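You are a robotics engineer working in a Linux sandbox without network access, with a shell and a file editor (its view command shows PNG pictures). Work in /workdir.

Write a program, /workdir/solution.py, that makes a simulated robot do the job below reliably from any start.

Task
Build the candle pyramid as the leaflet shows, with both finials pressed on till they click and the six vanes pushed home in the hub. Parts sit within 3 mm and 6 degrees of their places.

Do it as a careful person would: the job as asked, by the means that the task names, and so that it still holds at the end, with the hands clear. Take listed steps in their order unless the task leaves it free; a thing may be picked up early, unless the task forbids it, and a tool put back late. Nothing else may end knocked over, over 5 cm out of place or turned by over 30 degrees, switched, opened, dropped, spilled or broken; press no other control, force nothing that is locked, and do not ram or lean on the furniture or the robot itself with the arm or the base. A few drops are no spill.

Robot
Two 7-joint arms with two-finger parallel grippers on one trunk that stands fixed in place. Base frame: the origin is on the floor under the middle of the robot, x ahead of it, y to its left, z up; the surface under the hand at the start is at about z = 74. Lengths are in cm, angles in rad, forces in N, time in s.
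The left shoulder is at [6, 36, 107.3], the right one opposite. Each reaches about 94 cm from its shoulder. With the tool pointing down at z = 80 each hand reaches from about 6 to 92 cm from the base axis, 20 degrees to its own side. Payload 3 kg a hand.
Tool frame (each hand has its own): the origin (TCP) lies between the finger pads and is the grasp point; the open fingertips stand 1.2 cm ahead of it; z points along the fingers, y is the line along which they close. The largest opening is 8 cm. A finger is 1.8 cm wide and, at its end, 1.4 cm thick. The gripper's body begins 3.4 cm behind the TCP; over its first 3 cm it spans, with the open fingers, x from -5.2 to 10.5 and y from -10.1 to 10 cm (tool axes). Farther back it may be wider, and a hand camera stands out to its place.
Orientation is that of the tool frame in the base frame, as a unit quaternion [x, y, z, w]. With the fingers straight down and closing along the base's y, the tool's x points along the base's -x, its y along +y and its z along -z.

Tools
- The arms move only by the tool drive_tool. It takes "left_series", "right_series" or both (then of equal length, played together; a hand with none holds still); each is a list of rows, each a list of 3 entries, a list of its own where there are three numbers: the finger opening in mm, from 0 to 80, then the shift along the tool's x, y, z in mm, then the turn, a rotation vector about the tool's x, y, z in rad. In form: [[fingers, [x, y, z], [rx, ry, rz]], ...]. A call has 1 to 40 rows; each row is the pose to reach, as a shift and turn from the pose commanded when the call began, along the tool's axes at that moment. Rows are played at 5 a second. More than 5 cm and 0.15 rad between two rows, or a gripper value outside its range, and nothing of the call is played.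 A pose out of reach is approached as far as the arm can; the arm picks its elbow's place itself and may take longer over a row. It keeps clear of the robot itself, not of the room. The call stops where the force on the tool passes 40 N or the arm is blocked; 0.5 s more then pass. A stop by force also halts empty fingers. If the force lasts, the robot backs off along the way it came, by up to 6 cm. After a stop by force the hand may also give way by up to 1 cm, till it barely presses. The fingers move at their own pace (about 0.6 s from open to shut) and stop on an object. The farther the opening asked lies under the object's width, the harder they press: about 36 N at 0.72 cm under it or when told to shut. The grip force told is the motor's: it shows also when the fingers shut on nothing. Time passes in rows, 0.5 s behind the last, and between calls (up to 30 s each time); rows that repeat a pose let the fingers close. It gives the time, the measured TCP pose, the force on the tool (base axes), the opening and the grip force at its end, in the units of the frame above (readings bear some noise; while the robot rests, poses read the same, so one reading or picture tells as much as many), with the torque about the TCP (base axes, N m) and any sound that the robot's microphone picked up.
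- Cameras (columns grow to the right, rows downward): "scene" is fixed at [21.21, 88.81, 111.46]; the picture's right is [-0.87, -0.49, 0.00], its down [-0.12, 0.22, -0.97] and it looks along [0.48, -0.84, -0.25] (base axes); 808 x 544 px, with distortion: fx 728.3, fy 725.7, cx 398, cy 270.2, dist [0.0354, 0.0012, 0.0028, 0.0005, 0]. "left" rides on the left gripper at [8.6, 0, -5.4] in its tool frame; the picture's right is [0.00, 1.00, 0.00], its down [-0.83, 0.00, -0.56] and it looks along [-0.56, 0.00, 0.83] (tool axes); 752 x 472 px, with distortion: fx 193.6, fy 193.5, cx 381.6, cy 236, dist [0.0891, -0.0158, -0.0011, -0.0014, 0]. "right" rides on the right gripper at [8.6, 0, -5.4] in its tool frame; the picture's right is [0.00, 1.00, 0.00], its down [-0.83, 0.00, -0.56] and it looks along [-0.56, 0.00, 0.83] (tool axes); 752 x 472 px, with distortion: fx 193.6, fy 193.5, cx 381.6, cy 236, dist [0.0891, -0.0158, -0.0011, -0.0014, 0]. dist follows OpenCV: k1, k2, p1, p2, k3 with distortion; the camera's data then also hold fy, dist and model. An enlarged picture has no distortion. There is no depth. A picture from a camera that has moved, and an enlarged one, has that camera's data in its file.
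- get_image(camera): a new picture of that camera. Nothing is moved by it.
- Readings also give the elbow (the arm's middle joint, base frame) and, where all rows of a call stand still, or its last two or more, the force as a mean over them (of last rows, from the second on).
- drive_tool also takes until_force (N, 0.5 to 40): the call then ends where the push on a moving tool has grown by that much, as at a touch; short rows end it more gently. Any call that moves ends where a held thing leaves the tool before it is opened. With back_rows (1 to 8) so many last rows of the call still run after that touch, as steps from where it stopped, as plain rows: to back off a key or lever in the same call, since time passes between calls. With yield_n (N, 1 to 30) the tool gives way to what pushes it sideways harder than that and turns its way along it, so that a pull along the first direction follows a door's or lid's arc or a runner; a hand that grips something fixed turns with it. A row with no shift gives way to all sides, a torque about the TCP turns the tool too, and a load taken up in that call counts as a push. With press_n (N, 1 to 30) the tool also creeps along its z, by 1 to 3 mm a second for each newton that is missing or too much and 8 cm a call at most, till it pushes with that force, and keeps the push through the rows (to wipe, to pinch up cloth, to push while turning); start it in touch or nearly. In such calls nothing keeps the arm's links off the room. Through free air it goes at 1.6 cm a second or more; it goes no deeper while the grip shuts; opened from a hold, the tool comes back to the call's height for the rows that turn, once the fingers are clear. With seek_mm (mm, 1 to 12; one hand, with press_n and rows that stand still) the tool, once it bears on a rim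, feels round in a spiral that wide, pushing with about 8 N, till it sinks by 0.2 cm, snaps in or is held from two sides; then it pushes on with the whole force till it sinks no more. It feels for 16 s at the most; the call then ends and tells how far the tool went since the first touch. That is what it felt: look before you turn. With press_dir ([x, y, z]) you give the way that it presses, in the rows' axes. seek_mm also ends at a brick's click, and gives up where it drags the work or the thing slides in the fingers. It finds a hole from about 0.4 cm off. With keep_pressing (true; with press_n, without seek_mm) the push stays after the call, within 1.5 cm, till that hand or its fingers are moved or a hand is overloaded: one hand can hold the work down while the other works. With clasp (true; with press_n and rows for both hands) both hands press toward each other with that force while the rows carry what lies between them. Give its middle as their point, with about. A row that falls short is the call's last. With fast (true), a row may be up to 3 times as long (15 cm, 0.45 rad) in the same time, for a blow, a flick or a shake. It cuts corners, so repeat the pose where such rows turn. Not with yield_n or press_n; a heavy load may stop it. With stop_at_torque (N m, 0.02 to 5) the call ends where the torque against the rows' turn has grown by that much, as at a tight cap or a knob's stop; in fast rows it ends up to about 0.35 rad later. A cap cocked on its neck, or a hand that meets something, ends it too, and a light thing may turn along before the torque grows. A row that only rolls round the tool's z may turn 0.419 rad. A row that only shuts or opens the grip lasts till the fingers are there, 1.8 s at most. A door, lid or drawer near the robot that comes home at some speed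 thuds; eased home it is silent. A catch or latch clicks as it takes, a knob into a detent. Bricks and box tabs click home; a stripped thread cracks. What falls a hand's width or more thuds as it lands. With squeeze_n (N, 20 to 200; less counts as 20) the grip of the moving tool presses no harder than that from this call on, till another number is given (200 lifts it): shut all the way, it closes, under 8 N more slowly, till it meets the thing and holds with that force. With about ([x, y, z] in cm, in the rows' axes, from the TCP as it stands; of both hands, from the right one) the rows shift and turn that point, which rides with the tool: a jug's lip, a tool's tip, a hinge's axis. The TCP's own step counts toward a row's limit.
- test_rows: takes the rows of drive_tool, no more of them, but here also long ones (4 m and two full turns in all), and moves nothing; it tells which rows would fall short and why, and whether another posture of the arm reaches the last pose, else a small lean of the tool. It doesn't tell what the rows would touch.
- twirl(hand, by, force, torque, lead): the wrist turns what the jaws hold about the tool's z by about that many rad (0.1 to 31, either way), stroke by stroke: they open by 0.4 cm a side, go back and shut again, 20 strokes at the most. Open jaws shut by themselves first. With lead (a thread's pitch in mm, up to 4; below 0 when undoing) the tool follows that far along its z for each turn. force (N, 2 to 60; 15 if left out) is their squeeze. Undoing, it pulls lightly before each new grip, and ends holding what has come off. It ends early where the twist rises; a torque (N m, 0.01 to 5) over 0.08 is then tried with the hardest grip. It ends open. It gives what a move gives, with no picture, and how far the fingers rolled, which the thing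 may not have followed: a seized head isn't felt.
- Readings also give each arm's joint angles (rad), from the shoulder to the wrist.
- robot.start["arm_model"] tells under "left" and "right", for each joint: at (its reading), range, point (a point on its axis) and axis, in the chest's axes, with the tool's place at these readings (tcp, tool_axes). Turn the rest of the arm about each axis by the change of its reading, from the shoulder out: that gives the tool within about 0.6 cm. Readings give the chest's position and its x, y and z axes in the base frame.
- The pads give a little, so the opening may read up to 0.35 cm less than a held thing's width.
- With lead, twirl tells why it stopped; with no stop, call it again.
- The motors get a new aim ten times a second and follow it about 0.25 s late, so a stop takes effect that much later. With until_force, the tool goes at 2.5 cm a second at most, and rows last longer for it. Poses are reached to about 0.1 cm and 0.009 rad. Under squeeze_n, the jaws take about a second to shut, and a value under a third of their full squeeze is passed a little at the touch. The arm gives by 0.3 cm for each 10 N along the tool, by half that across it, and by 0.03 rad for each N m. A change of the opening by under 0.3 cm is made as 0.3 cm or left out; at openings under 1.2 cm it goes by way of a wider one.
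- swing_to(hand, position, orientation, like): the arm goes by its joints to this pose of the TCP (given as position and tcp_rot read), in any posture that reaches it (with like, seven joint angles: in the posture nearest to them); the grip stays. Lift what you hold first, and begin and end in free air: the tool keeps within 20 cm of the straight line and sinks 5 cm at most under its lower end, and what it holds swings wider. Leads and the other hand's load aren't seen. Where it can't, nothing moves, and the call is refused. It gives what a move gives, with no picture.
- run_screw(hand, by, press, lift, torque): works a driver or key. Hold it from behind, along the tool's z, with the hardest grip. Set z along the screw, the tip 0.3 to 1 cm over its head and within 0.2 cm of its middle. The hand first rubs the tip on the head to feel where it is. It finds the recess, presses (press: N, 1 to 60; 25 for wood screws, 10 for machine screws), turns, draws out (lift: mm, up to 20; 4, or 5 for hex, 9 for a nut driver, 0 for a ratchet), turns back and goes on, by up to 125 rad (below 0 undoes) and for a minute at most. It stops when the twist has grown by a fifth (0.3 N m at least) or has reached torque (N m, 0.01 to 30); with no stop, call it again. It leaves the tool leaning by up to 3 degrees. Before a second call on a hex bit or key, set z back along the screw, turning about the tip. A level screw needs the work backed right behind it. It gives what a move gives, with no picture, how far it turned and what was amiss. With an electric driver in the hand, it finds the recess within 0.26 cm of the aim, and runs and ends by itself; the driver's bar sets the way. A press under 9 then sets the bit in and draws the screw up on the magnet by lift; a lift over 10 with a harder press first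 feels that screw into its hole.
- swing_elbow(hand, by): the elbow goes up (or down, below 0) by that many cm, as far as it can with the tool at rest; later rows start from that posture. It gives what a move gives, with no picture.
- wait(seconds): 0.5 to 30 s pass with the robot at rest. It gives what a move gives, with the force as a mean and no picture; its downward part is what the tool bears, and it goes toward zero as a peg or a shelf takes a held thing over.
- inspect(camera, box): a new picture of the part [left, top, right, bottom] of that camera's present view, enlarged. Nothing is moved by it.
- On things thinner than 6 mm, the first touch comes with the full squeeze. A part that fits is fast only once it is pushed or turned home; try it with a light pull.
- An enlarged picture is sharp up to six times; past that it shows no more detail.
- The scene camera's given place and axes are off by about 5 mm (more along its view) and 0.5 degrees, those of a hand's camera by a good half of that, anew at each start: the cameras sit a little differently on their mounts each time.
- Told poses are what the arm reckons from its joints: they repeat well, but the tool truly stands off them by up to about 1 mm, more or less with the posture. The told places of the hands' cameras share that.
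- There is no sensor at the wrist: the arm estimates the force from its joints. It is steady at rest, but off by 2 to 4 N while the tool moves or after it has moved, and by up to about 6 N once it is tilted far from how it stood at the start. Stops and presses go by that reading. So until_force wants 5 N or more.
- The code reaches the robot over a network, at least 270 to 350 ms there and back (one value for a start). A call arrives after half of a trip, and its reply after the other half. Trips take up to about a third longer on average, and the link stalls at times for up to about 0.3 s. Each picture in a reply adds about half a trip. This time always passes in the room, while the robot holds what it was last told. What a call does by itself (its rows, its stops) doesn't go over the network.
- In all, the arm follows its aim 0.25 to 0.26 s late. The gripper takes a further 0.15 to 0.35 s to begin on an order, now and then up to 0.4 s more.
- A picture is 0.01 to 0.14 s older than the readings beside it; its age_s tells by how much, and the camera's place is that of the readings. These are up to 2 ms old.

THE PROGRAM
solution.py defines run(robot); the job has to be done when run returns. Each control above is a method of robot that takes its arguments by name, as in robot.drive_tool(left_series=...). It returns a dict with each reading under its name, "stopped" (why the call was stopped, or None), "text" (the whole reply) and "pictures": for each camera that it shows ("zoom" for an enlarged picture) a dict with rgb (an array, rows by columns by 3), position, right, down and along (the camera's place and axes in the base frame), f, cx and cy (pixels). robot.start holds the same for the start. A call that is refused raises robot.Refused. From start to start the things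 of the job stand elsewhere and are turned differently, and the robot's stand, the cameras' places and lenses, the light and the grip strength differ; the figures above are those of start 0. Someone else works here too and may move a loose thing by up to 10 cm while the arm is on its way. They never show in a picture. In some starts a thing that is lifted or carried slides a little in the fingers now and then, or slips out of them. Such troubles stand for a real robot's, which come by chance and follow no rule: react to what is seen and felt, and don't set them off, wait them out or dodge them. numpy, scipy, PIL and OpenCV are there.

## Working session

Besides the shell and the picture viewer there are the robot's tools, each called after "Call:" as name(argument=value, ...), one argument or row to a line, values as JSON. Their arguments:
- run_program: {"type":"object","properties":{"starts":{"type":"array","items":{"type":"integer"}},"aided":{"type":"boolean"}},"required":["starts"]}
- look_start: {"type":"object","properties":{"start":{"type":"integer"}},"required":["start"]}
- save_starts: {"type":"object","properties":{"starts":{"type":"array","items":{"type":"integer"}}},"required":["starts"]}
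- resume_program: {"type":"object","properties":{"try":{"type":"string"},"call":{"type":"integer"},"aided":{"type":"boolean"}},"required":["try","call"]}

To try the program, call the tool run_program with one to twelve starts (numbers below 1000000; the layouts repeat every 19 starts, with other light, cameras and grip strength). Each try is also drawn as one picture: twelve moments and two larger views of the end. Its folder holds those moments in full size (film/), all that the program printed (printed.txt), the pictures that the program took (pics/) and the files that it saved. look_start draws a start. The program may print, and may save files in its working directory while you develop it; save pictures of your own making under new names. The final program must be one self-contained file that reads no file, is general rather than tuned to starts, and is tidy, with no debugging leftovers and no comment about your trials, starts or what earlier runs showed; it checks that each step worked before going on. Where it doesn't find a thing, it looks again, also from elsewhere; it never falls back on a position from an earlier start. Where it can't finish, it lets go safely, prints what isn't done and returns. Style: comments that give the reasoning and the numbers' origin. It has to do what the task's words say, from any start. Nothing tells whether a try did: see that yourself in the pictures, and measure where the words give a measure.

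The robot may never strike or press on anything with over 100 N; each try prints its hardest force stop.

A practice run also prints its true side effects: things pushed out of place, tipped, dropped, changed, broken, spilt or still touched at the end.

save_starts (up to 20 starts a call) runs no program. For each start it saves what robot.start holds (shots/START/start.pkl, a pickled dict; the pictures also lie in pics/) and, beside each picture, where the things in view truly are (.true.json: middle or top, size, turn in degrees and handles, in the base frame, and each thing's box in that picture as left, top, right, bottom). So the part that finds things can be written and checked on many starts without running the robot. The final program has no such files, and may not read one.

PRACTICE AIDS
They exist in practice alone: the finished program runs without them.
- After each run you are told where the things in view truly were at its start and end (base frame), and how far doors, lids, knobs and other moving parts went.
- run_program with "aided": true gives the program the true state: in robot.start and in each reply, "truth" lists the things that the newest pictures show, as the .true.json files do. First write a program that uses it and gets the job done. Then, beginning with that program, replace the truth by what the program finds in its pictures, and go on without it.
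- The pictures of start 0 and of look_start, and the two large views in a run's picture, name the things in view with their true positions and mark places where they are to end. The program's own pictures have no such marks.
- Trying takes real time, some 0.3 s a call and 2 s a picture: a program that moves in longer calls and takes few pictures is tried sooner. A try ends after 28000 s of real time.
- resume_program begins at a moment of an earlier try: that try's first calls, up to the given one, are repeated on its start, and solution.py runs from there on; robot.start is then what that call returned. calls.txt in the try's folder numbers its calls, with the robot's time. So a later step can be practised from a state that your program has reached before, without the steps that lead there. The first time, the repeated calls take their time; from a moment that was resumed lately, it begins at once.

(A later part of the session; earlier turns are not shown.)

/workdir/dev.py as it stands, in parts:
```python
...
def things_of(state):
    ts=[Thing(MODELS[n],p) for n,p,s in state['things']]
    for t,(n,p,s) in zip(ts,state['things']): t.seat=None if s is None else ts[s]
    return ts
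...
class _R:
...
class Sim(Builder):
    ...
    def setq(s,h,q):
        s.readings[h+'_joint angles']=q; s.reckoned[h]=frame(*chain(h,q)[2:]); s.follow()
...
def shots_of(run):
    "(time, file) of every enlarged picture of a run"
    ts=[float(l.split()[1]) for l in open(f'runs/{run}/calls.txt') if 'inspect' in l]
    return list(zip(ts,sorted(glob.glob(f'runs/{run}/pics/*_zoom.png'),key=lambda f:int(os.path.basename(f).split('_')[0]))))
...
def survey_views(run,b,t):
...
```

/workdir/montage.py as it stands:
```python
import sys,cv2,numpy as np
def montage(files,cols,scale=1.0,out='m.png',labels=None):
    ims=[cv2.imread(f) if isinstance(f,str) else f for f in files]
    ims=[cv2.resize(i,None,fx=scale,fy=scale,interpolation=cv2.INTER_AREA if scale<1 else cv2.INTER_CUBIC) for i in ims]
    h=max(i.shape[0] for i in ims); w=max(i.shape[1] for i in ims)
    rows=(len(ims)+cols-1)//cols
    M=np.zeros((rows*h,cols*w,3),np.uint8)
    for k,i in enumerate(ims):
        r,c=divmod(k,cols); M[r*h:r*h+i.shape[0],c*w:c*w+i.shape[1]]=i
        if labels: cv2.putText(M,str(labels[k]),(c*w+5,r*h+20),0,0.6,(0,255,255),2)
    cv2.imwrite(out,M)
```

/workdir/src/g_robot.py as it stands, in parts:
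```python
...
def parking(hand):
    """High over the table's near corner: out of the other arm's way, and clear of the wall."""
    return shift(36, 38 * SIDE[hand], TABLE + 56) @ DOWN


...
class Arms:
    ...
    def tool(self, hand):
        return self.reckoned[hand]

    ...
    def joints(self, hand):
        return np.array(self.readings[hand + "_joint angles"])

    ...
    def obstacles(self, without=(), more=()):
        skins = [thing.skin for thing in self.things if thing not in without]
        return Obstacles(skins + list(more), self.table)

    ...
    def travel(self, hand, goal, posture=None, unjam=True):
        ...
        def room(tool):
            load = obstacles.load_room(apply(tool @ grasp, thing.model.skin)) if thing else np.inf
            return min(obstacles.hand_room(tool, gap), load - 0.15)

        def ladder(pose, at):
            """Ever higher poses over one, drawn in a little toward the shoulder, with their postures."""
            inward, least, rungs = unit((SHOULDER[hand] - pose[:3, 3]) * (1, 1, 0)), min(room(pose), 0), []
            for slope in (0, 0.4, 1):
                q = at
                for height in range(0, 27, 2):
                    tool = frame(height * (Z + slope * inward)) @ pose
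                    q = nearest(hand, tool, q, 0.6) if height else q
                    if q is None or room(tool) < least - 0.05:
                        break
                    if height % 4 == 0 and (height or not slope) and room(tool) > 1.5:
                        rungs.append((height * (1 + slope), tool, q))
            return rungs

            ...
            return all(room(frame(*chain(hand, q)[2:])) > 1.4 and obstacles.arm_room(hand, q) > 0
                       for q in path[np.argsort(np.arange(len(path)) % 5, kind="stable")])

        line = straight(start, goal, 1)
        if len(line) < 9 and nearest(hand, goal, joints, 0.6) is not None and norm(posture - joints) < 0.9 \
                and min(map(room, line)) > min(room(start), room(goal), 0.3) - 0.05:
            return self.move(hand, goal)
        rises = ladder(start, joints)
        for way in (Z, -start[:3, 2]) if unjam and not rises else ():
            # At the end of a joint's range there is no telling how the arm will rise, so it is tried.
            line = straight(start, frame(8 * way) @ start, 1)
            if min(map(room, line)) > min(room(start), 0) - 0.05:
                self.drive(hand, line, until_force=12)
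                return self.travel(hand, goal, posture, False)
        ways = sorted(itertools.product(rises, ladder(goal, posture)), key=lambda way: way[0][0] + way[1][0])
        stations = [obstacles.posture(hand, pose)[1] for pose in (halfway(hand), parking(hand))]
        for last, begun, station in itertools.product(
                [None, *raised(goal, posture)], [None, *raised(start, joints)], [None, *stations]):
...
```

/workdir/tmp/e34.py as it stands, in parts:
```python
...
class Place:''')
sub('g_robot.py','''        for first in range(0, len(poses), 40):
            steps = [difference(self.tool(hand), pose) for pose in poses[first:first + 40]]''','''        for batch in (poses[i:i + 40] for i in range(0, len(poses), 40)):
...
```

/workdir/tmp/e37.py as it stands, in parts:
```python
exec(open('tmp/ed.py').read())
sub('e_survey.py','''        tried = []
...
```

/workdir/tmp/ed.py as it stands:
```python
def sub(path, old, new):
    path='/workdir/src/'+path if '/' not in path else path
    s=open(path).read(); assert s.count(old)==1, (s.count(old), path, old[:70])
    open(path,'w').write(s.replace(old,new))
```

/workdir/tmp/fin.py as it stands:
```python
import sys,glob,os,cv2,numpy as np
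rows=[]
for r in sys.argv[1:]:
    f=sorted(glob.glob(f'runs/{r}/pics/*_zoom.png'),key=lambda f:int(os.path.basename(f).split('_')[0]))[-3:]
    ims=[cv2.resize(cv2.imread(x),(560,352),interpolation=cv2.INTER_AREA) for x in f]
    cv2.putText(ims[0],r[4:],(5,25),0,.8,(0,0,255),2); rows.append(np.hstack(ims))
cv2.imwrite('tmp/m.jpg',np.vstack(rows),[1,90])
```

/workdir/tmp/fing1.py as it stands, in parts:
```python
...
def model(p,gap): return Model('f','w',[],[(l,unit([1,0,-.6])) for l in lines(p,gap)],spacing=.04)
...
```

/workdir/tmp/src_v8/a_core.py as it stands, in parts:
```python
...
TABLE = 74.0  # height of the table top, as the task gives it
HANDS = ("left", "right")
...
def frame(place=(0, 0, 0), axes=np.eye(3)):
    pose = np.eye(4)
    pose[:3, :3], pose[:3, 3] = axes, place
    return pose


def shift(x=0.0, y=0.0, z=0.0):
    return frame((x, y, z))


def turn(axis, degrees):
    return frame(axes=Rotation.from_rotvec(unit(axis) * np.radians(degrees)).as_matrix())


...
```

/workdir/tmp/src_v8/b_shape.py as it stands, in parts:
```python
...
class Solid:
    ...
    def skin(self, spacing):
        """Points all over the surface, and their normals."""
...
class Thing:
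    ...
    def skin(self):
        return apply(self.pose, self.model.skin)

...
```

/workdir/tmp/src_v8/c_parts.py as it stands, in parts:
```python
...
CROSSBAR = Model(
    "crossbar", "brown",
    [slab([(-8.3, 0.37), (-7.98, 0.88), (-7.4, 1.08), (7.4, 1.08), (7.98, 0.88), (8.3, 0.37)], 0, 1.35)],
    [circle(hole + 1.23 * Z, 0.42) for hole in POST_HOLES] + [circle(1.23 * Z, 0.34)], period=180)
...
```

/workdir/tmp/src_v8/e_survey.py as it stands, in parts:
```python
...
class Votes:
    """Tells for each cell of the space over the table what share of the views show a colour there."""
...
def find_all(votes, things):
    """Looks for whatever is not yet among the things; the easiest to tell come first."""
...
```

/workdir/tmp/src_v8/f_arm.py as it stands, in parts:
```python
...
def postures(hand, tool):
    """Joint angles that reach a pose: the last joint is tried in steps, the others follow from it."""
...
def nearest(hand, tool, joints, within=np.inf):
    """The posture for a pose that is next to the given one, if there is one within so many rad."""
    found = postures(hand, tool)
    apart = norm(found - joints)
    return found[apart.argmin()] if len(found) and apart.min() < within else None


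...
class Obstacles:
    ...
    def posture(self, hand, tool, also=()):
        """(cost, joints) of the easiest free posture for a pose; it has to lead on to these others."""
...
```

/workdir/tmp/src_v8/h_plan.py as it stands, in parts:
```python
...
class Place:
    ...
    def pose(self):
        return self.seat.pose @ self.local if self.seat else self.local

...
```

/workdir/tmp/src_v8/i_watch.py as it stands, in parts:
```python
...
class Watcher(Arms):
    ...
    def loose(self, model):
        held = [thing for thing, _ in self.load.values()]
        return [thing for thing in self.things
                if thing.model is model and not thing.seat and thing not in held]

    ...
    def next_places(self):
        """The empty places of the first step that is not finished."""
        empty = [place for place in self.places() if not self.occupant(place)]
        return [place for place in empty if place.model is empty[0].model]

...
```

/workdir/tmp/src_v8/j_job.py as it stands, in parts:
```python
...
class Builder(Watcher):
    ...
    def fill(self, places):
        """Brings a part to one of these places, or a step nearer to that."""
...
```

View /workdir/tmp/m1.jpg

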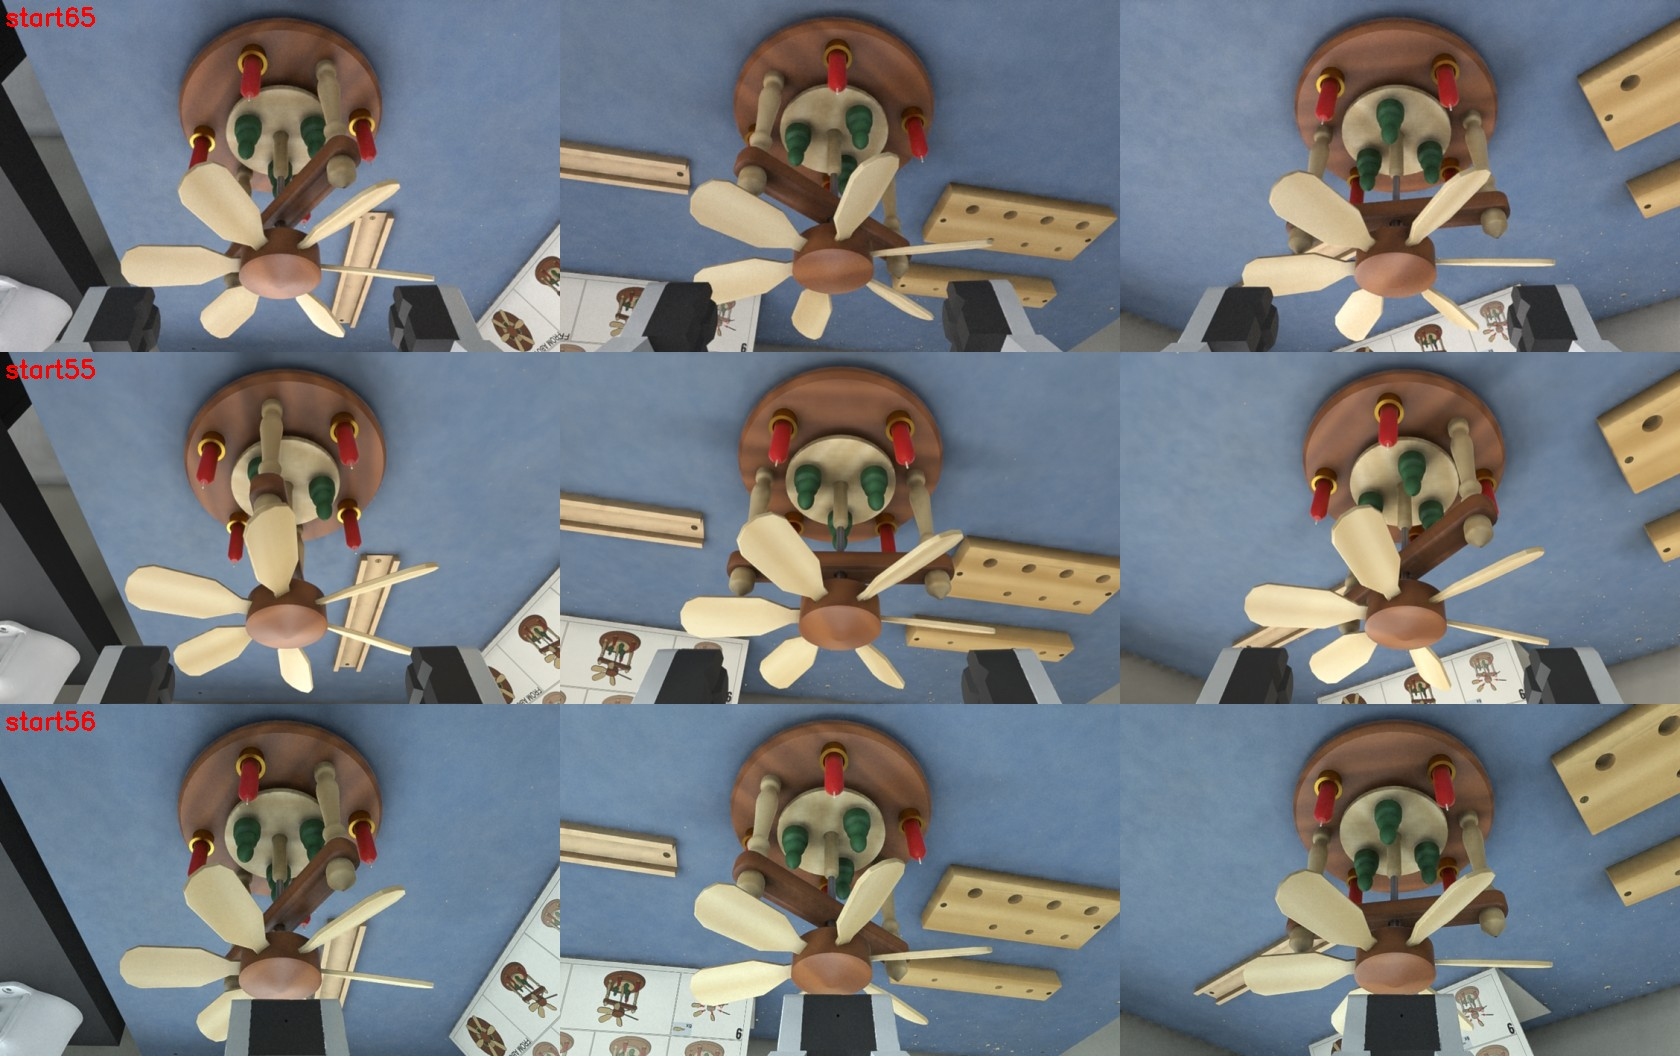

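View /workdir/tmp/m.jpg

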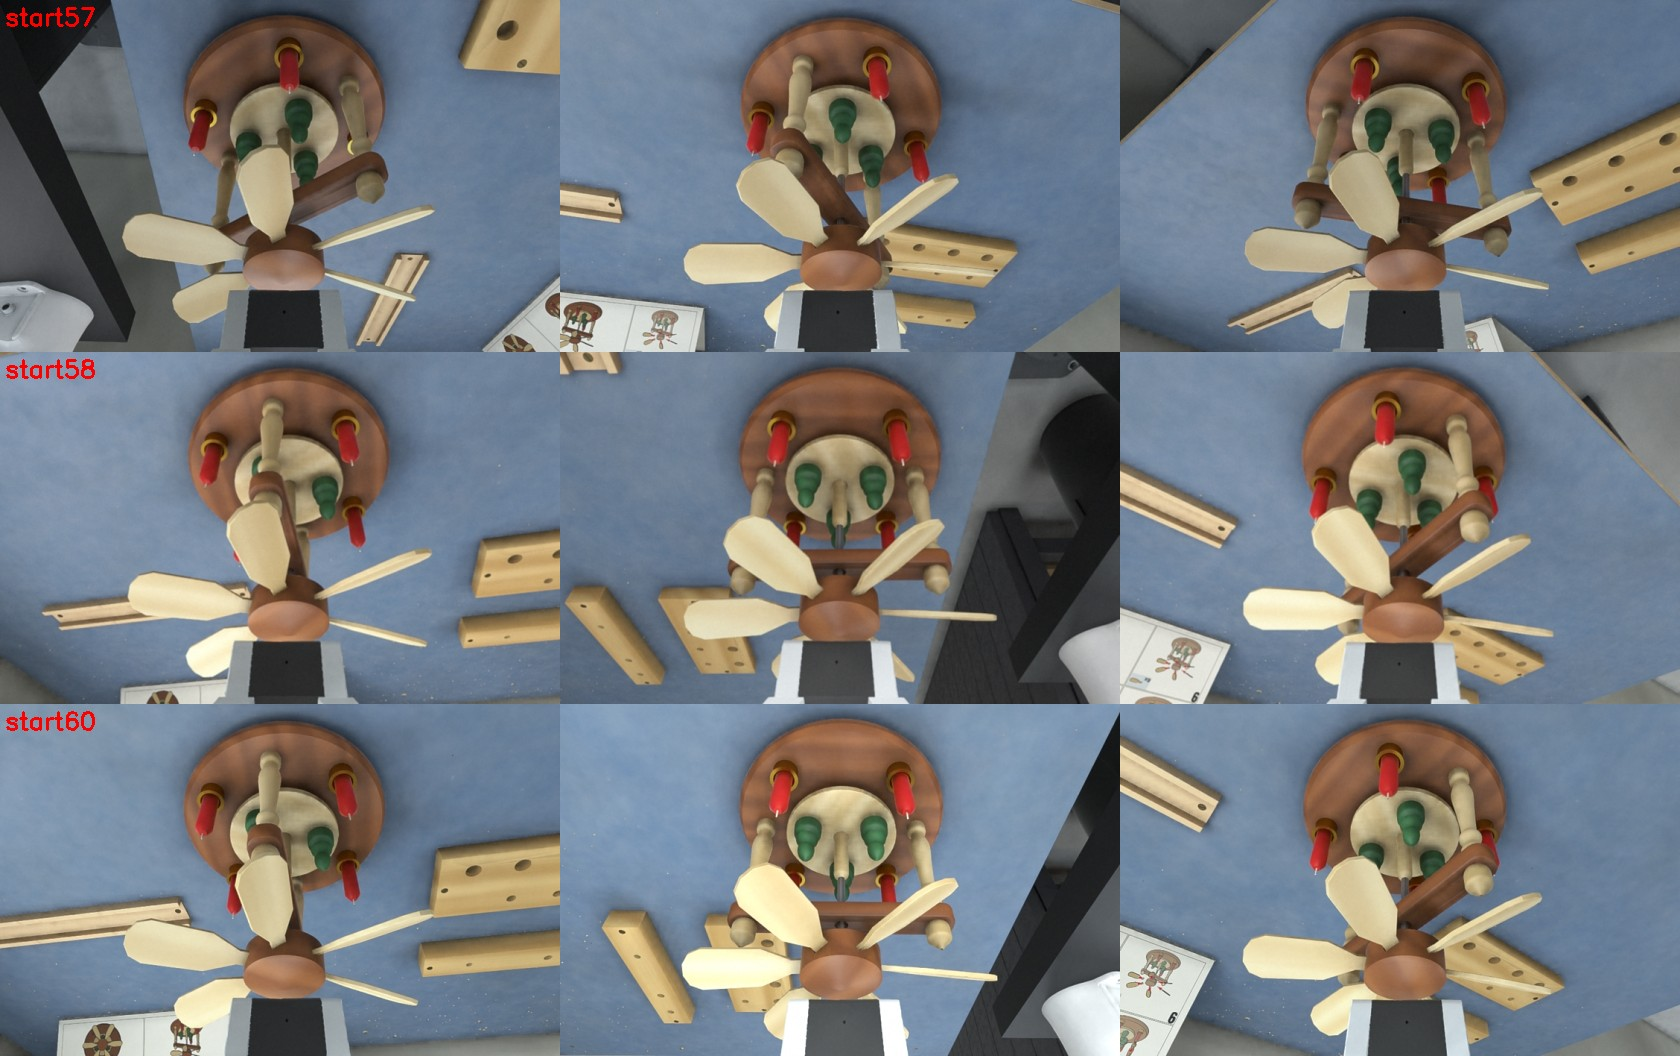

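Call:
run_program(
  starts=[63,64,66,70],
)

```text
start 63: the program ran to its end; ended at 708 s after 366 calls; force stops 0; side effects: none; picture: runs/036_start63/film.png
truly, at the start (base frame, cm): candle pyramid base middle [44.7, 2.2, 75.9], turned 20.0 degrees; pyramid turntable middle [80.1, 21.3, 81.9], turned 145.0 degrees; little green tree middle [49.3, 28.2, 76.8], turned 45.0 degrees; little green tree middle [82.9, 10.7, 76.8], turned -85.0 degrees; little green tree middle [78.3, 38.5, 76.8], turned -174.0 degrees; red candle middle [56.4, 38.0, 77.7], turned -90.0 degrees; red candle middle [56.4, 33.0, 77.7], turned -90.0 degrees; red candle middle [56.4, 28.0, 77.7], turned -90.0 degrees; red candle middle [56.4, 23.0, 77.7], turned -90.0 degrees; pale pyramid post middle [73.5, 35.0, 82.5], turned -90.0 degrees; pale pyramid post middle [73.5, 40.0, 82.5], turned -90.0 degrees; pyramid crossbar middle [74.7, -40.8, 74.7], turned -87.0 degrees; fan hub middle [76.4, -12.6, 75.2], turned -63.0 degrees; fan vane middle [58.3, -13.0, 75.4], turned 0.0 degrees; fan vane middle [58.3, -18.0, 75.4], turned 0.0 degrees; fan vane middle [58.3, -23.0, 75.4], turned 0.0 degrees
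truly, at the end (base frame, cm): candle pyramid base middle [44.7, 2.2, 75.9], turned 20.0 degrees; pyramid turntable middle [44.7, 2.2, 83.6], turned -159.0 degrees; little green tree middle [48.0, 1.6, 80.2], turned -143.0 degrees; little green tree middle [43.6, 5.3, 80.2], turned -94.0 degrees; little green tree middle [42.7, -0.4, 80.2], turned -84.0 degrees; red candle middle [51.2, -1.5, 79.3], turned -32.0 degrees; red candle middle [42.2, -4.8, 79.3], turned -50.0 degrees; red candle middle [38.3, 5.8, 79.3], turned 89.0 degrees; red candle middle [47.3, 9.1, 79.3], turned -51.0 degrees; pale pyramid post middle [51.3, 4.6, 82.1], turned -110.0 degrees; pale pyramid post middle [38.1, -0.3, 82.2], turned 150.0 degrees; pyramid crossbar middle [72.2, -40.7, 74.7], turned -86.0 degrees; fan hub middle [76.4, -12.6, 75.2], turned -63.0 degrees; fan vane middle [58.3, -13.0, 75.4], turned 0.0 degrees; fan vane middle [58.3, -18.0, 75.4], turned 0.0 degrees; fan vane middle [58.3, -23.0, 75.4], turned 0.0 degrees
Setback: the right arm has no free way to [40.  0. 95.]
Setback: the right arm has no free way to [49.  4. 95.]
Setback: there is no spot to put the crossbar down
Setback: the right arm has no free way to [ 36. -38. 130.]
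Setback: the right arm has no free way to [ 36. -38. 130.]
Setback: the right arm has no free way to [ 36. -38. 130.]
Setback: the right arm has no free way to [ 36. -38. 130.]
Setback: the right arm has no free way to [ 36. -38. 130.]
Setback: the right arm has no free way to [ 36. -38. 130.]
Setback: the right arm has no free way to [ 36. -38. 130.]
Setback: the right arm has no free way to [ 36. -38. 130.]
Setback: the right arm has no free way to [ 36. -38. 130.]
Setback: the right arm has no free way to [ 36. -38. 130.]
Setback: the right arm has no free way to [ 36. -38. 130.]
Setback: the right arm has no free way to [ 36. -38. 130.]
Setback: the right arm has no free way to [ 36. -38. 130.]
Setback: the right arm has no free way to [ 36. -38. 130.]
The right hand has trouble to withdraw: there is no spot to put the crossbar down
Not done: 1 x crossbar, 2 x finial, 1 x hub, 6 x vane

start 64: the program ran to its end; ended at 1144 s after 616 calls; force stops 0; side effects: none; picture: runs/036_start64/film.png
truly, at the start (base frame, cm): candle pyramid base middle [71.3, -3.0, 75.9], turned 80.0 degrees; pyramid turntable middle [90.3, -1.3, 82.3], turned 77.0 degrees; little green tree middle [60.0, 25.3, 76.8], turned -108.0 degrees; little green tree middle [68.7, 38.2, 76.8], turned -163.0 degrees; little green tree middle [57.2, 5.6, 76.8], turned -151.0 degrees; red candle middle [66.4, 28.0, 77.7], turned -90.0 degrees; red candle middle [66.4, 23.0, 77.7], turned -90.0 degrees; red candle middle [66.4, 18.0, 77.7], turned -90.0 degrees; red candle middle [66.4, 13.0, 77.7], turned -90.0 degrees; pale pyramid post middle [83.5, 25.0, 82.5], turned -90.0 degrees; pale pyramid post middle [83.5, 30.0, 82.5], turned -90.0 degrees; pyramid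 crossbar middle [82.9, -49.1, 74.7], turned -102.0 degrees; fan hub middle [79.8, -29.3, 75.2], turned -113.0 degrees; fan vane middle [68.5, -22.4, 75.4], turned 4.0 degrees; fan vane middle [68.3, -28.0, 75.4], turned 0.0 degrees; fan vane middle [68.3, -33.0, 75.4], turned 0.0 degrees
truly, at the end (base frame, cm): candle pyramid base middle [46.1, -7.0, 75.9], turned 120.0 degrees; pyramid turntable middle [46.0, -7.0, 83.6], turned 178.0 degrees; little green tree middle [43.1, -8.6, 80.2], turned -99.0 degrees; little green tree middle [48.9, -8.7, 80.2], turned 5.0 degrees; little green tree middle [46.1, -3.7, 80.2], turned -161.0 degrees; red candle middle [48.6, -0.1, 79.3], turned -172.0 degrees; red candle middle [53.3, -8.3, 79.3], turned 169.0 degrees; red candle middle [43.5, -14.0, 79.3], turned -149.0 degrees; red candle middle [38.8, -5.7, 79.3], turned -149.0 degrees; pale pyramid post middle [42.6, -0.9, 82.2], turned -149.0 degrees; pale pyramid post middle [49.5, -13.1, 82.1], turned -115.0 degrees; pyramid crossbar middle [46.0, -7.0, 87.6], turned -60.0 degrees; fan hub middle [46.1, -7.0, 91.8], turned 61.0 degrees; fan vane middle [40.3, -7.0, 92.1], turned 179.0 degrees; fan vane middle [43.1, -12.0, 92.1], turned -121.0 degrees; fan vane middle [48.9, -12.0, 92.1], turned -61.0 degrees
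The pyramid is built.

start 66: the program ran to its end; ended at 1679 s after 813 calls; force stops 0; side effects: none; picture: runs/036_start66/film.png
truly, at the start (base frame, cm): candle pyramid base middle [70.2, 2.1, 75.9], turned -9.0 degrees; pyramid turntable middle [85.2, 26.6, 82.3], turned 10.0 degrees; little green tree middle [71.6, 45.8, 76.8], turned -143.0 degrees; little green tree middle [50.1, 33.2, 76.8], turned 140.0 degrees; little green tree middle [48.8, 3.2, 76.8], turned 112.0 degrees; red candle middle [56.4, 38.0, 77.7], turned -90.0 degrees; red candle middle [56.4, 33.0, 77.7], turned -90.0 degrees; red candle middle [56.4, 28.0, 77.7], turned -90.0 degrees; red candle middle [56.4, 23.0, 77.7], turned -90.0 degrees; pale pyramid post middle [73.5, 35.0, 82.5], turned -90.0 degrees; pale pyramid post middle [73.5, 40.0, 82.5], turned -90.0 degrees; pyramid crossbar middle [76.5, -32.5, 74.7], turned -86.0 degrees; fan hub middle [69.2, -14.9, 75.2], turned -86.0 degrees; fan vane middle [58.3, -13.0, 75.4], turned 0.0 degrees; fan vane middle [58.3, -18.0, 75.4], turned 0.0 degrees; fan vane middle [58.3, -23.0, 75.4], turned 0.0 degrees
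truly, at the end (base frame, cm): candle pyramid base middle [40.9, 16.2, 75.9], turned -81.0 degrees; pyramid turntable middle [40.9, 16.2, 83.6], turned -15.0 degrees; little green tree middle [38.6, 18.5, 80.2], turned -150.0 degrees; little green tree middle [44.1, 17.0, 80.2], turned -25.0 degrees; little green tree middle [40.1, 13.0, 80.2], turned 6.0 degrees; red candle middle [36.1, 10.5, 79.3], turned 109.0 degrees; red candle middle [34.6, 19.9, 79.3], turned 113.0 degrees; red candle middle [45.7, 21.8, 79.3], turned -34.0 degrees; red candle middle [47.3, 12.4, 79.3], turned 168.0 degrees; pale pyramid post middle [42.1, 9.2, 82.2], turned 168.0 degrees; pale pyramid post middle [39.8, 23.1, 82.2], turned -109.0 degrees; pyramid crossbar middle [40.9, 16.2, 87.6], turned 99.0 degrees; fan hub middle [41.0, 16.2, 91.8], turned 98.0 degrees; fan vane middle [41.7, 10.5, 92.1], turned -83.0 degrees; fan vane middle [36.4, 12.7, 92.1], turned -143.0 degrees; fan vane middle [46.3, 13.9, 92.1], turned -23.0 degrees
Setback: the turntable has slipped out of the fingers
Setback: the left arm has no free way to [40. 13. 84.]
Setback: the candle has slipped out of the fingers
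Setback: the vane cannot be placed as it is held
Setback: the vane has slipped out of the fingers
The pyramid is built.

start 70: the program ran to its end; ended at 1183 s after 637 calls; force stops 0; side effects: none; picture: runs/036_start70/film.png
truly, at the start (base frame, cm): candle pyramid base middle [50.6, 0.3, 75.9], turned -179.0 degrees; pyramid turntable middle [77.6, 14.6, 82.3], turned -169.0 degrees; little green tree middle [62.0, 28.4, 76.8], turned 112.0 degrees; little green tree middle [65.1, 12.6, 76.8], turned -47.0 degrees; little green tree middle [64.8, 41.0, 76.8], turned -102.0 degrees; red candle middle [51.4, 33.0, 77.7], turned -90.0 degrees; red candle middle [51.4, 28.0, 77.7], turned -90.0 degrees; red candle middle [51.4, 23.0, 77.7], turned -90.0 degrees; red candle middle [51.4, 18.0, 77.7], turned -90.0 degrees; pale pyramid post middle [68.5, 30.0, 82.5], turned -90.0 degrees; pale pyramid post middle [68.5, 35.0, 82.5], turned -90.0 degrees; pyramid crossbar middle [67.2, -48.9, 74.7], turned -85.0 degrees; fan hub middle [69.6, -19.4, 75.2], turned -105.0 degrees; fan vane middle [53.3, -18.0, 75.4], turned 0.0 degrees; fan vane middle [53.3, -23.0, 75.4], turned 0.0 degrees; fan vane middle [53.3, -28.0, 75.4], turned 0.0 degrees
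truly, at the end (base frame, cm): candle pyramid base middle [44.7, -0.9, 75.9], turned -100.0 degrees; pyramid turntable middle [44.7, -0.8, 83.6], turned 140.0 degrees; little green tree middle [46.8, 1.7, 80.2], turned -38.0 degrees; little green tree middle [45.8, -3.9, 80.2], turned 125.0 degrees; little green tree middle [41.4, -0.3, 80.2], turned -152.0 degrees; red candle middle [51.1, 2.8, 79.3], turned -10.0 degrees; red candle middle [49.4, -6.6, 79.3], turned -150.0 degrees; red candle middle [38.2, -4.5, 79.3], turned -10.0 degrees; red candle middle [39.9, 4.9, 79.3], turned -126.0 degrees; pale pyramid post middle [45.9, 6.0, 82.1], turned 89.0 degrees; pale pyramid post middle [43.4, -7.7, 82.1], turned 129.0 degrees; pyramid crossbar middle [44.7, -0.8, 87.6], turned 80.0 degrees; fan hub middle [44.7, -0.9, 91.8], turned -41.0 degrees; fan vane middle [45.9, 4.9, 92.0], turned 77.0 degrees; fan vane middle [40.4, 3.0, 92.1], turned 137.0 degrees; fan vane middle [39.2, -2.6, 92.1], turned -163.0 degrees
The pyramid is built.
```

```bash
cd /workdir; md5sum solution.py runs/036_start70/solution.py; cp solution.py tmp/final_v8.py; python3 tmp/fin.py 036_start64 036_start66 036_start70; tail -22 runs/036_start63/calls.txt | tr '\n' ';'
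```

```text
2560231e88bf01029a809c883cdefaf2  solution.py
2560231e88bf01029a809c883cdefaf2  runs/036_start70/solution.py
```

View /workdir/tmp/m.jpg

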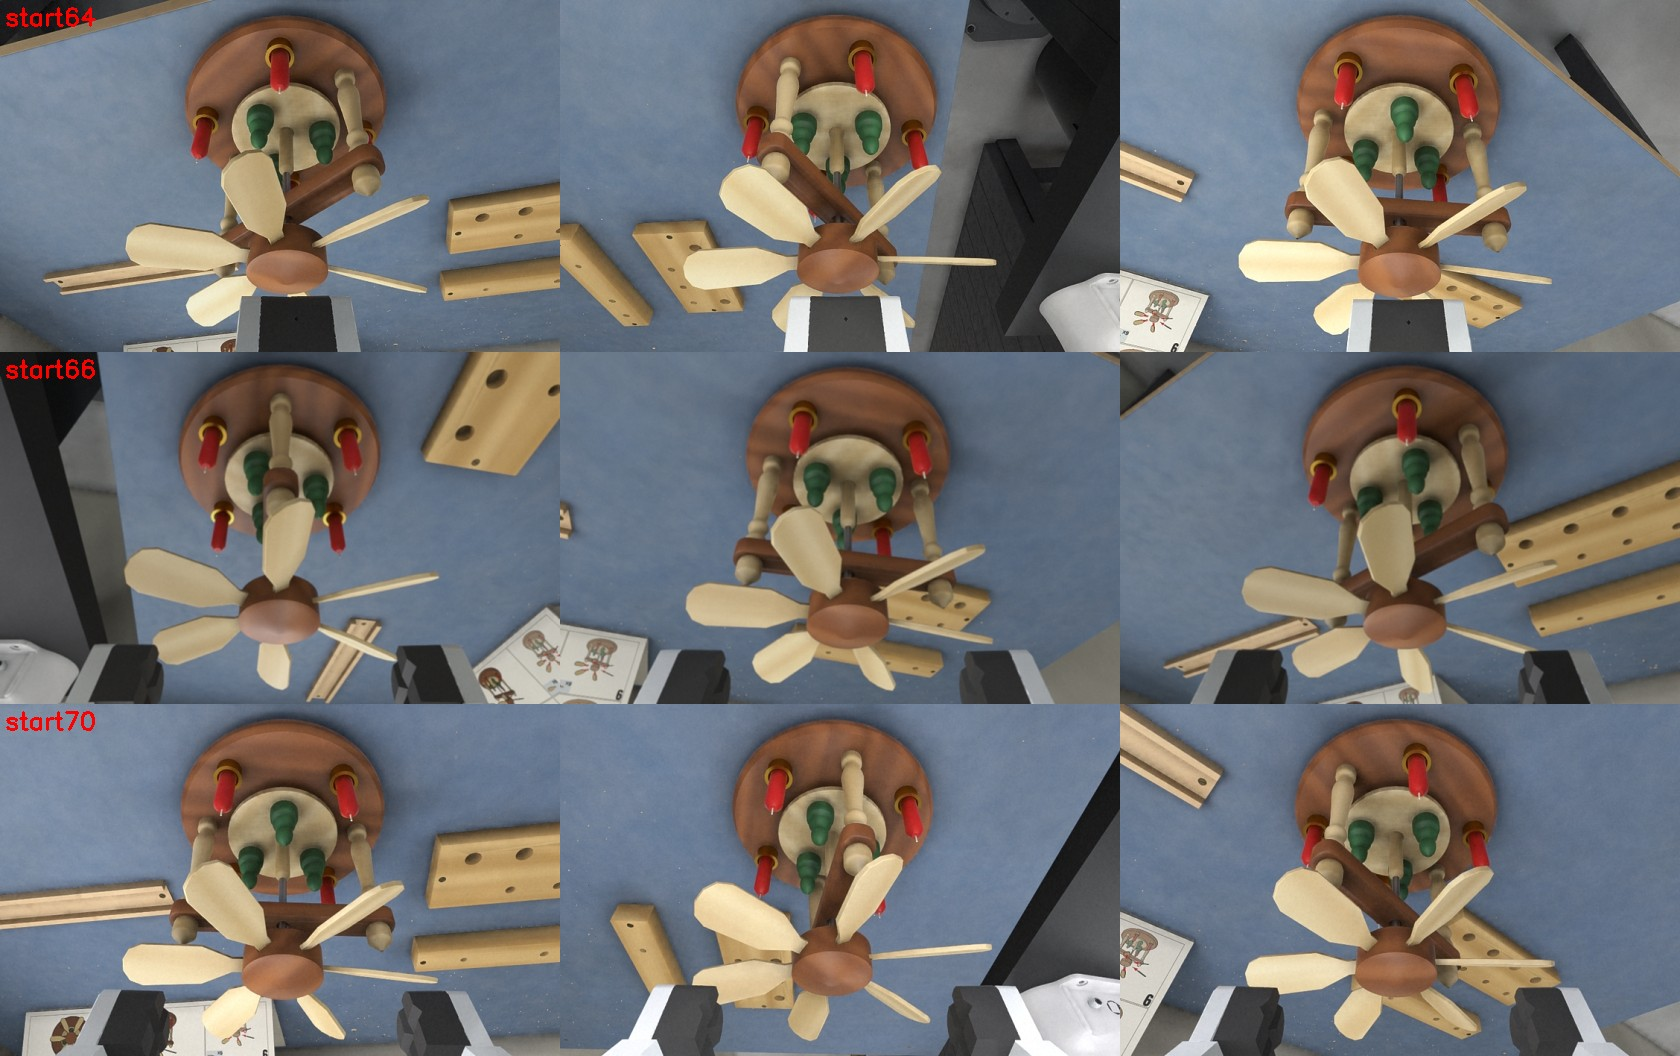

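View /workdir/runs/036_start63/film.png

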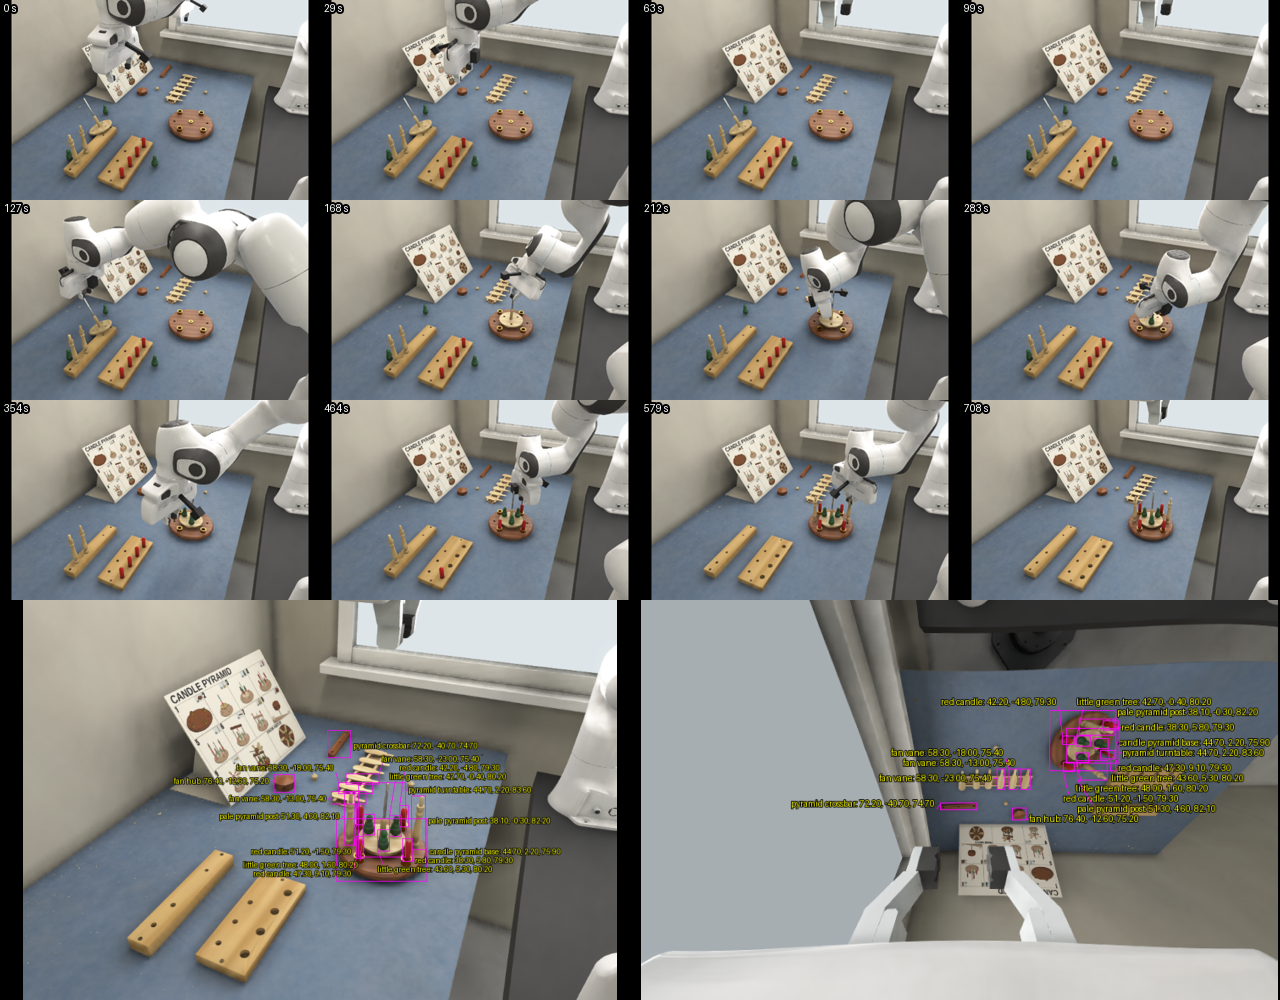

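```bash
cd /workdir; export OMP_NUM_THREADS=1; cat > tmp/h8.py <<'E'
exec(open('/workdir/dev.py').read())
run='036_start63'
class Q(Sim):
    def move(s,h,pose,*a,**k):
        q=nearest(h,pose,s.joints(h)); s.setq(h,q)
        if s.talk: print('  move',pose[:3,3].round(1))
    def sweep(s,h,q,*a):
        s.setq(h,q)
        if s.talk: print('  sweep',s.tool(h)[:3,3].round(1))
    def drive(s,h,poses,**k): print('  unjam'); s.move(h,poses[-1])
    talk=False
r=_R(); r.start=pickle.load(open('shots/6/start.pkl','rb')); b=Q(r)
if not os.path.exists('tmp/s63.pkl'):
    ts=[(t,f) for t,f in shots_of(run) if json.load(open(f[:-4]+'.json'))['f']<230]
    vs=survey_views(run,b,ts[9][0]); b=Q(r); votes=Votes(vs); b.table=votes.table; find_all(votes,b.things)
    pickle.dump(([(t.model.name,t.pose,None) for t in b.things],b.table),open('tmp/s63.pkl','wb'))
th,b.table=pickle.load(open('tmp/s63.pkl','rb')); b.things=things_of(dict(things=th)); print(b.table, len(b.things))
for h in HANDS: b.setq(h,b.obstacles().posture(h,parking(h))[1])
while b.next_places()[0].model is not CROSSBAR:
    p=b.next_places()[0]; t=b.loose(p.model)[0]; t.pose,t.seat=p.pose,p.seat
bar=b.loose(CROSSBAR)[0]; print('bar y',bar.skin[:,1].min(),'wall',b.table[0,1]+6.5); b.talk=True
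try: b.fill(b.next_places()); print('ok')
except NoWay as e: print(e)
E
python3 tmp/h8.py 2>&1 | tail -20 | cut -c1-160
```

```text
[[ 24.5 -57. ]
 [103.5  64. ]] 24
Traceback (most recent call last):
  File "/workdir/tmp/h8.py", line 20, in <module>
    p=b.next_places()[0]; t=b.loose(p.model)[0]; t.pose,t.seat=p.pose,p.seat
                            ~~~~~~~~~~~~~~~~^^^
IndexError: list index out of range
```

```bash
cd /workdir; export OMP_NUM_THREADS=1; sed -i "s/t=b.loose(p.model)\[0\]; t.pose/t=(b.loose(p.model) or [b.things.append(Thing(p.model,p.pose)) or b.things[-1]])[0]; t.pose/" tmp/h8.py; python3 tmp/h8.py 2>&1 | tail -20 | cut -c1-160
```

```text
[[ 24.5 -57. ]
 [103.5  64. ]] 24
bar y -49.11123106910895 wall -50.5
plan crossbar right 7.2 [44.5  2.1 86.9]
  sweep [ 74.3 -36.   80.3]
  move [ 74.3 -36.   75.3]
  move [ 74.3 -36.   77.8]
  unjam
  move [ 74.3 -36.   85.8]
the right arm has no free way to [40.  0. 95.]
```

```bash
cd /workdir; export OMP_NUM_THREADS=1; python3 - <<'E'
exec(open('tmp/ed.py').read())
sub('g_robot.py','''            """Ever higher poses over one, drawn in a little toward the shoulder, with their postures."""
''','''            """Ever higher poses with their postures: straight up, toward the shoulder, or off a side."""
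''')
sub('g_robot.py','''            for slope in (0, 0.4, 1):
                q = at
                for height in range(0, 27, 2):
                    tool = frame(height * (Z + slope * inward)) @ pose
''','''            for cost, slope in enumerate((0 * inward, 0.4 * inward, inward, 0.4 * Y, -0.4 * Y)):
                q = at
                for height in range(0, 27, 2):
                    tool = frame(height * (Z + slope)) @ pose
''')
sub('g_robot.py','''                    if height % 4 == 0 and (height or not slope) and room(tool) > 1.5:
                        rungs.append((height * (1 + slope), tool, q))
''','''                    if height % 4 == 0 and (height or not cost) and room(tool) > 1.5:
                        rungs.append((height * (1 + cost / 2), tool, q))
''')
sub('g_robot.py','''        for way in (Z, -start[:3, 2]) if unjam and not rises else ():
''','''        for way in (Z, -start[:3, 2]) if unjam and not rises and start[2, 3] < TABLE + 40 else ():
''')
E
python3 tmp/h8.py 2>&1 | tail -12 | cut -c1-160
# the same with the bar and the wall at other distances
cat > tmp/h9.py <<'E'
src=open('/workdir/tmp/h8.py').read().split("bar=b.loose")[0]
exec(src)
import copy
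th=[(t.model.name,t.pose.copy(),b.things.index(t.seat) if t.seat else None) for t in b.things]; R=dict(b.readings); RK=dict(b.reckoned)
for yaw in (0,20,-25,60,90):
  out=[]
  for dy in (1,0,-.7,-1.3,-2,-3.5,-5):
    b.things=things_of(dict(things=th)); b.load={}; b.balks=[]; b.readings=dict(R); b.reckoned=dict(RK)
    bar=b.loose(CROSSBAR)[0]; bar.pose=shift(-5,dy)@bar.pose@turn(Z,yaw)
    so=sys.stdout; sys.stdout=open(os.devnull,'w')
    try: b.fill(b.next_places()); res='ok'
    except NoWay as e: res=str(e)[:32]
    except Exception as e: res=repr(e)[:32]
    sys.stdout=so; out.append(f"{bar.skin[:,1].min():.0f} {res}" if res!='ok' else 'ok')
  print(yaw,out)
E
timeout 500 python3 tmp/h9.py 2>&1 | tail -6 | cut -c1-300
```

```text
[[ 24.5 -57. ]
 [103.5  64. ]] 24
bar y -49.11123106910895 wall -50.5
plan crossbar right 7.2 [44.5  2.1 86.9]
  sweep [ 74.3 -36.   80.3]
  move [ 74.3 -36.   75.3]
  move [ 74.3 -36.   77.8]
  move [ 74.3 -34.4  81.8]
  sweep [40.   0.4 95.4]
  move [40.   0.4 88.2]
  move [40.   0.4 92.2]
ok
 [103.5  64. ]] 24
0 ['ok', 'ok', 'ok', 'ok', 'ok', 'ok', 'ok']
20 ['ok', 'ok', 'ok', 'ok', 'ok', 'ok', 'ok']
-25 ['ok', 'ok', 'ok', 'ok', 'ok', 'ok', 'ok']
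60 ['ok', 'ok', 'ok', 'ok', 'ok', 'ok', '-52 AttributeError("\'_R\' object has ']
90 ['ok', 'ok', 'ok', 'ok', 'ok', '-49 AttributeError("\'_R\' object has ', '-46 AttributeError("\'_R\' object has ']
```

Call:
save_starts(
  starts=[6],
)

```text
shots/6: start.pkl, pics/000_scene.true.json, pics/000_right.true.json, pics/000_left.true.json
```

```bash
cd /workdir; cat tmp/pl.py | cut -c1-200 | head -50
```

```text
import sys; sys.path.insert(0,'/workdir')
from dev import *
M={m.name:m for m in list(KIT)+list(FIXTURES)}
class R: pass
class Dry(Builder):
    def carry(s,plan):
        part,place=plan.part,plan.place; g=plan.grip
        turned=next(t for t in (Planner(s,part,place,k).best_turn(plan.hand,g)[1] for k in SLACKS) if t is not None)
        pitch=np.degrees(np.arctan2(g[2,0],-g[2,2]))
        s.out.append(f"{'' if place.seat else '>'}{part.model.name[:2]}{plan.hand[0].upper()}{plan.cost:.0f}"+(f'/{pitch:.0f}' if abs(pitch)>16 and round(pitch)!=-30 else '')+(f'o{plan.offside}' if pl
        if part.model is VANE: s.vacated.append(part.pose)
        s.put(part,place.above(0,turned)); part.seat=place.seat; part.clicked=True
    def turn_round(s,t,d): turning_grip(s,t,d); s.out.append(f'TURN{d:.0f}'); s.put(t,t.pose@turn(Z,d))
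    def inspect(s,*a): return True
    def first_plan(s,parts,places,slack):
        p=Builder.first_plan(s,parts,places,slack)
        if p and slack: s.out.append(f'SLACK{slack}')
        return p
def world(s):
    r=R(); r.start=pickle.load(open(f'shots/{s}/start.pkl','rb')); b=Dry(r); b.out=[]; b.surveys=9
    W,b.table=pickle.load(open(f'tmp/world{s}.pkl','rb')); b.things=[Thing(M[n],p) for n,p in W]
    if s==18:
        for t in b.things:
            if t.model is FINIAL and t.middle[0]<55 and t.middle[1]<-35: t.pose=shift(41,-11,TABLE)
    return b
def dry(s,b=None):
    b=b or world(s); t0=time.time()
    try:
        for _ in range(40):
            if b.step(): break
    except Trouble as e: b.out.append(f'!!!{e}')
    print(s,f'{time.time()-t0:.0f}s',' '.join(b.out),flush=True); return b
if __name__=='__main__':
  for s in map(int,sys.argv[1:]): dry(s)
```

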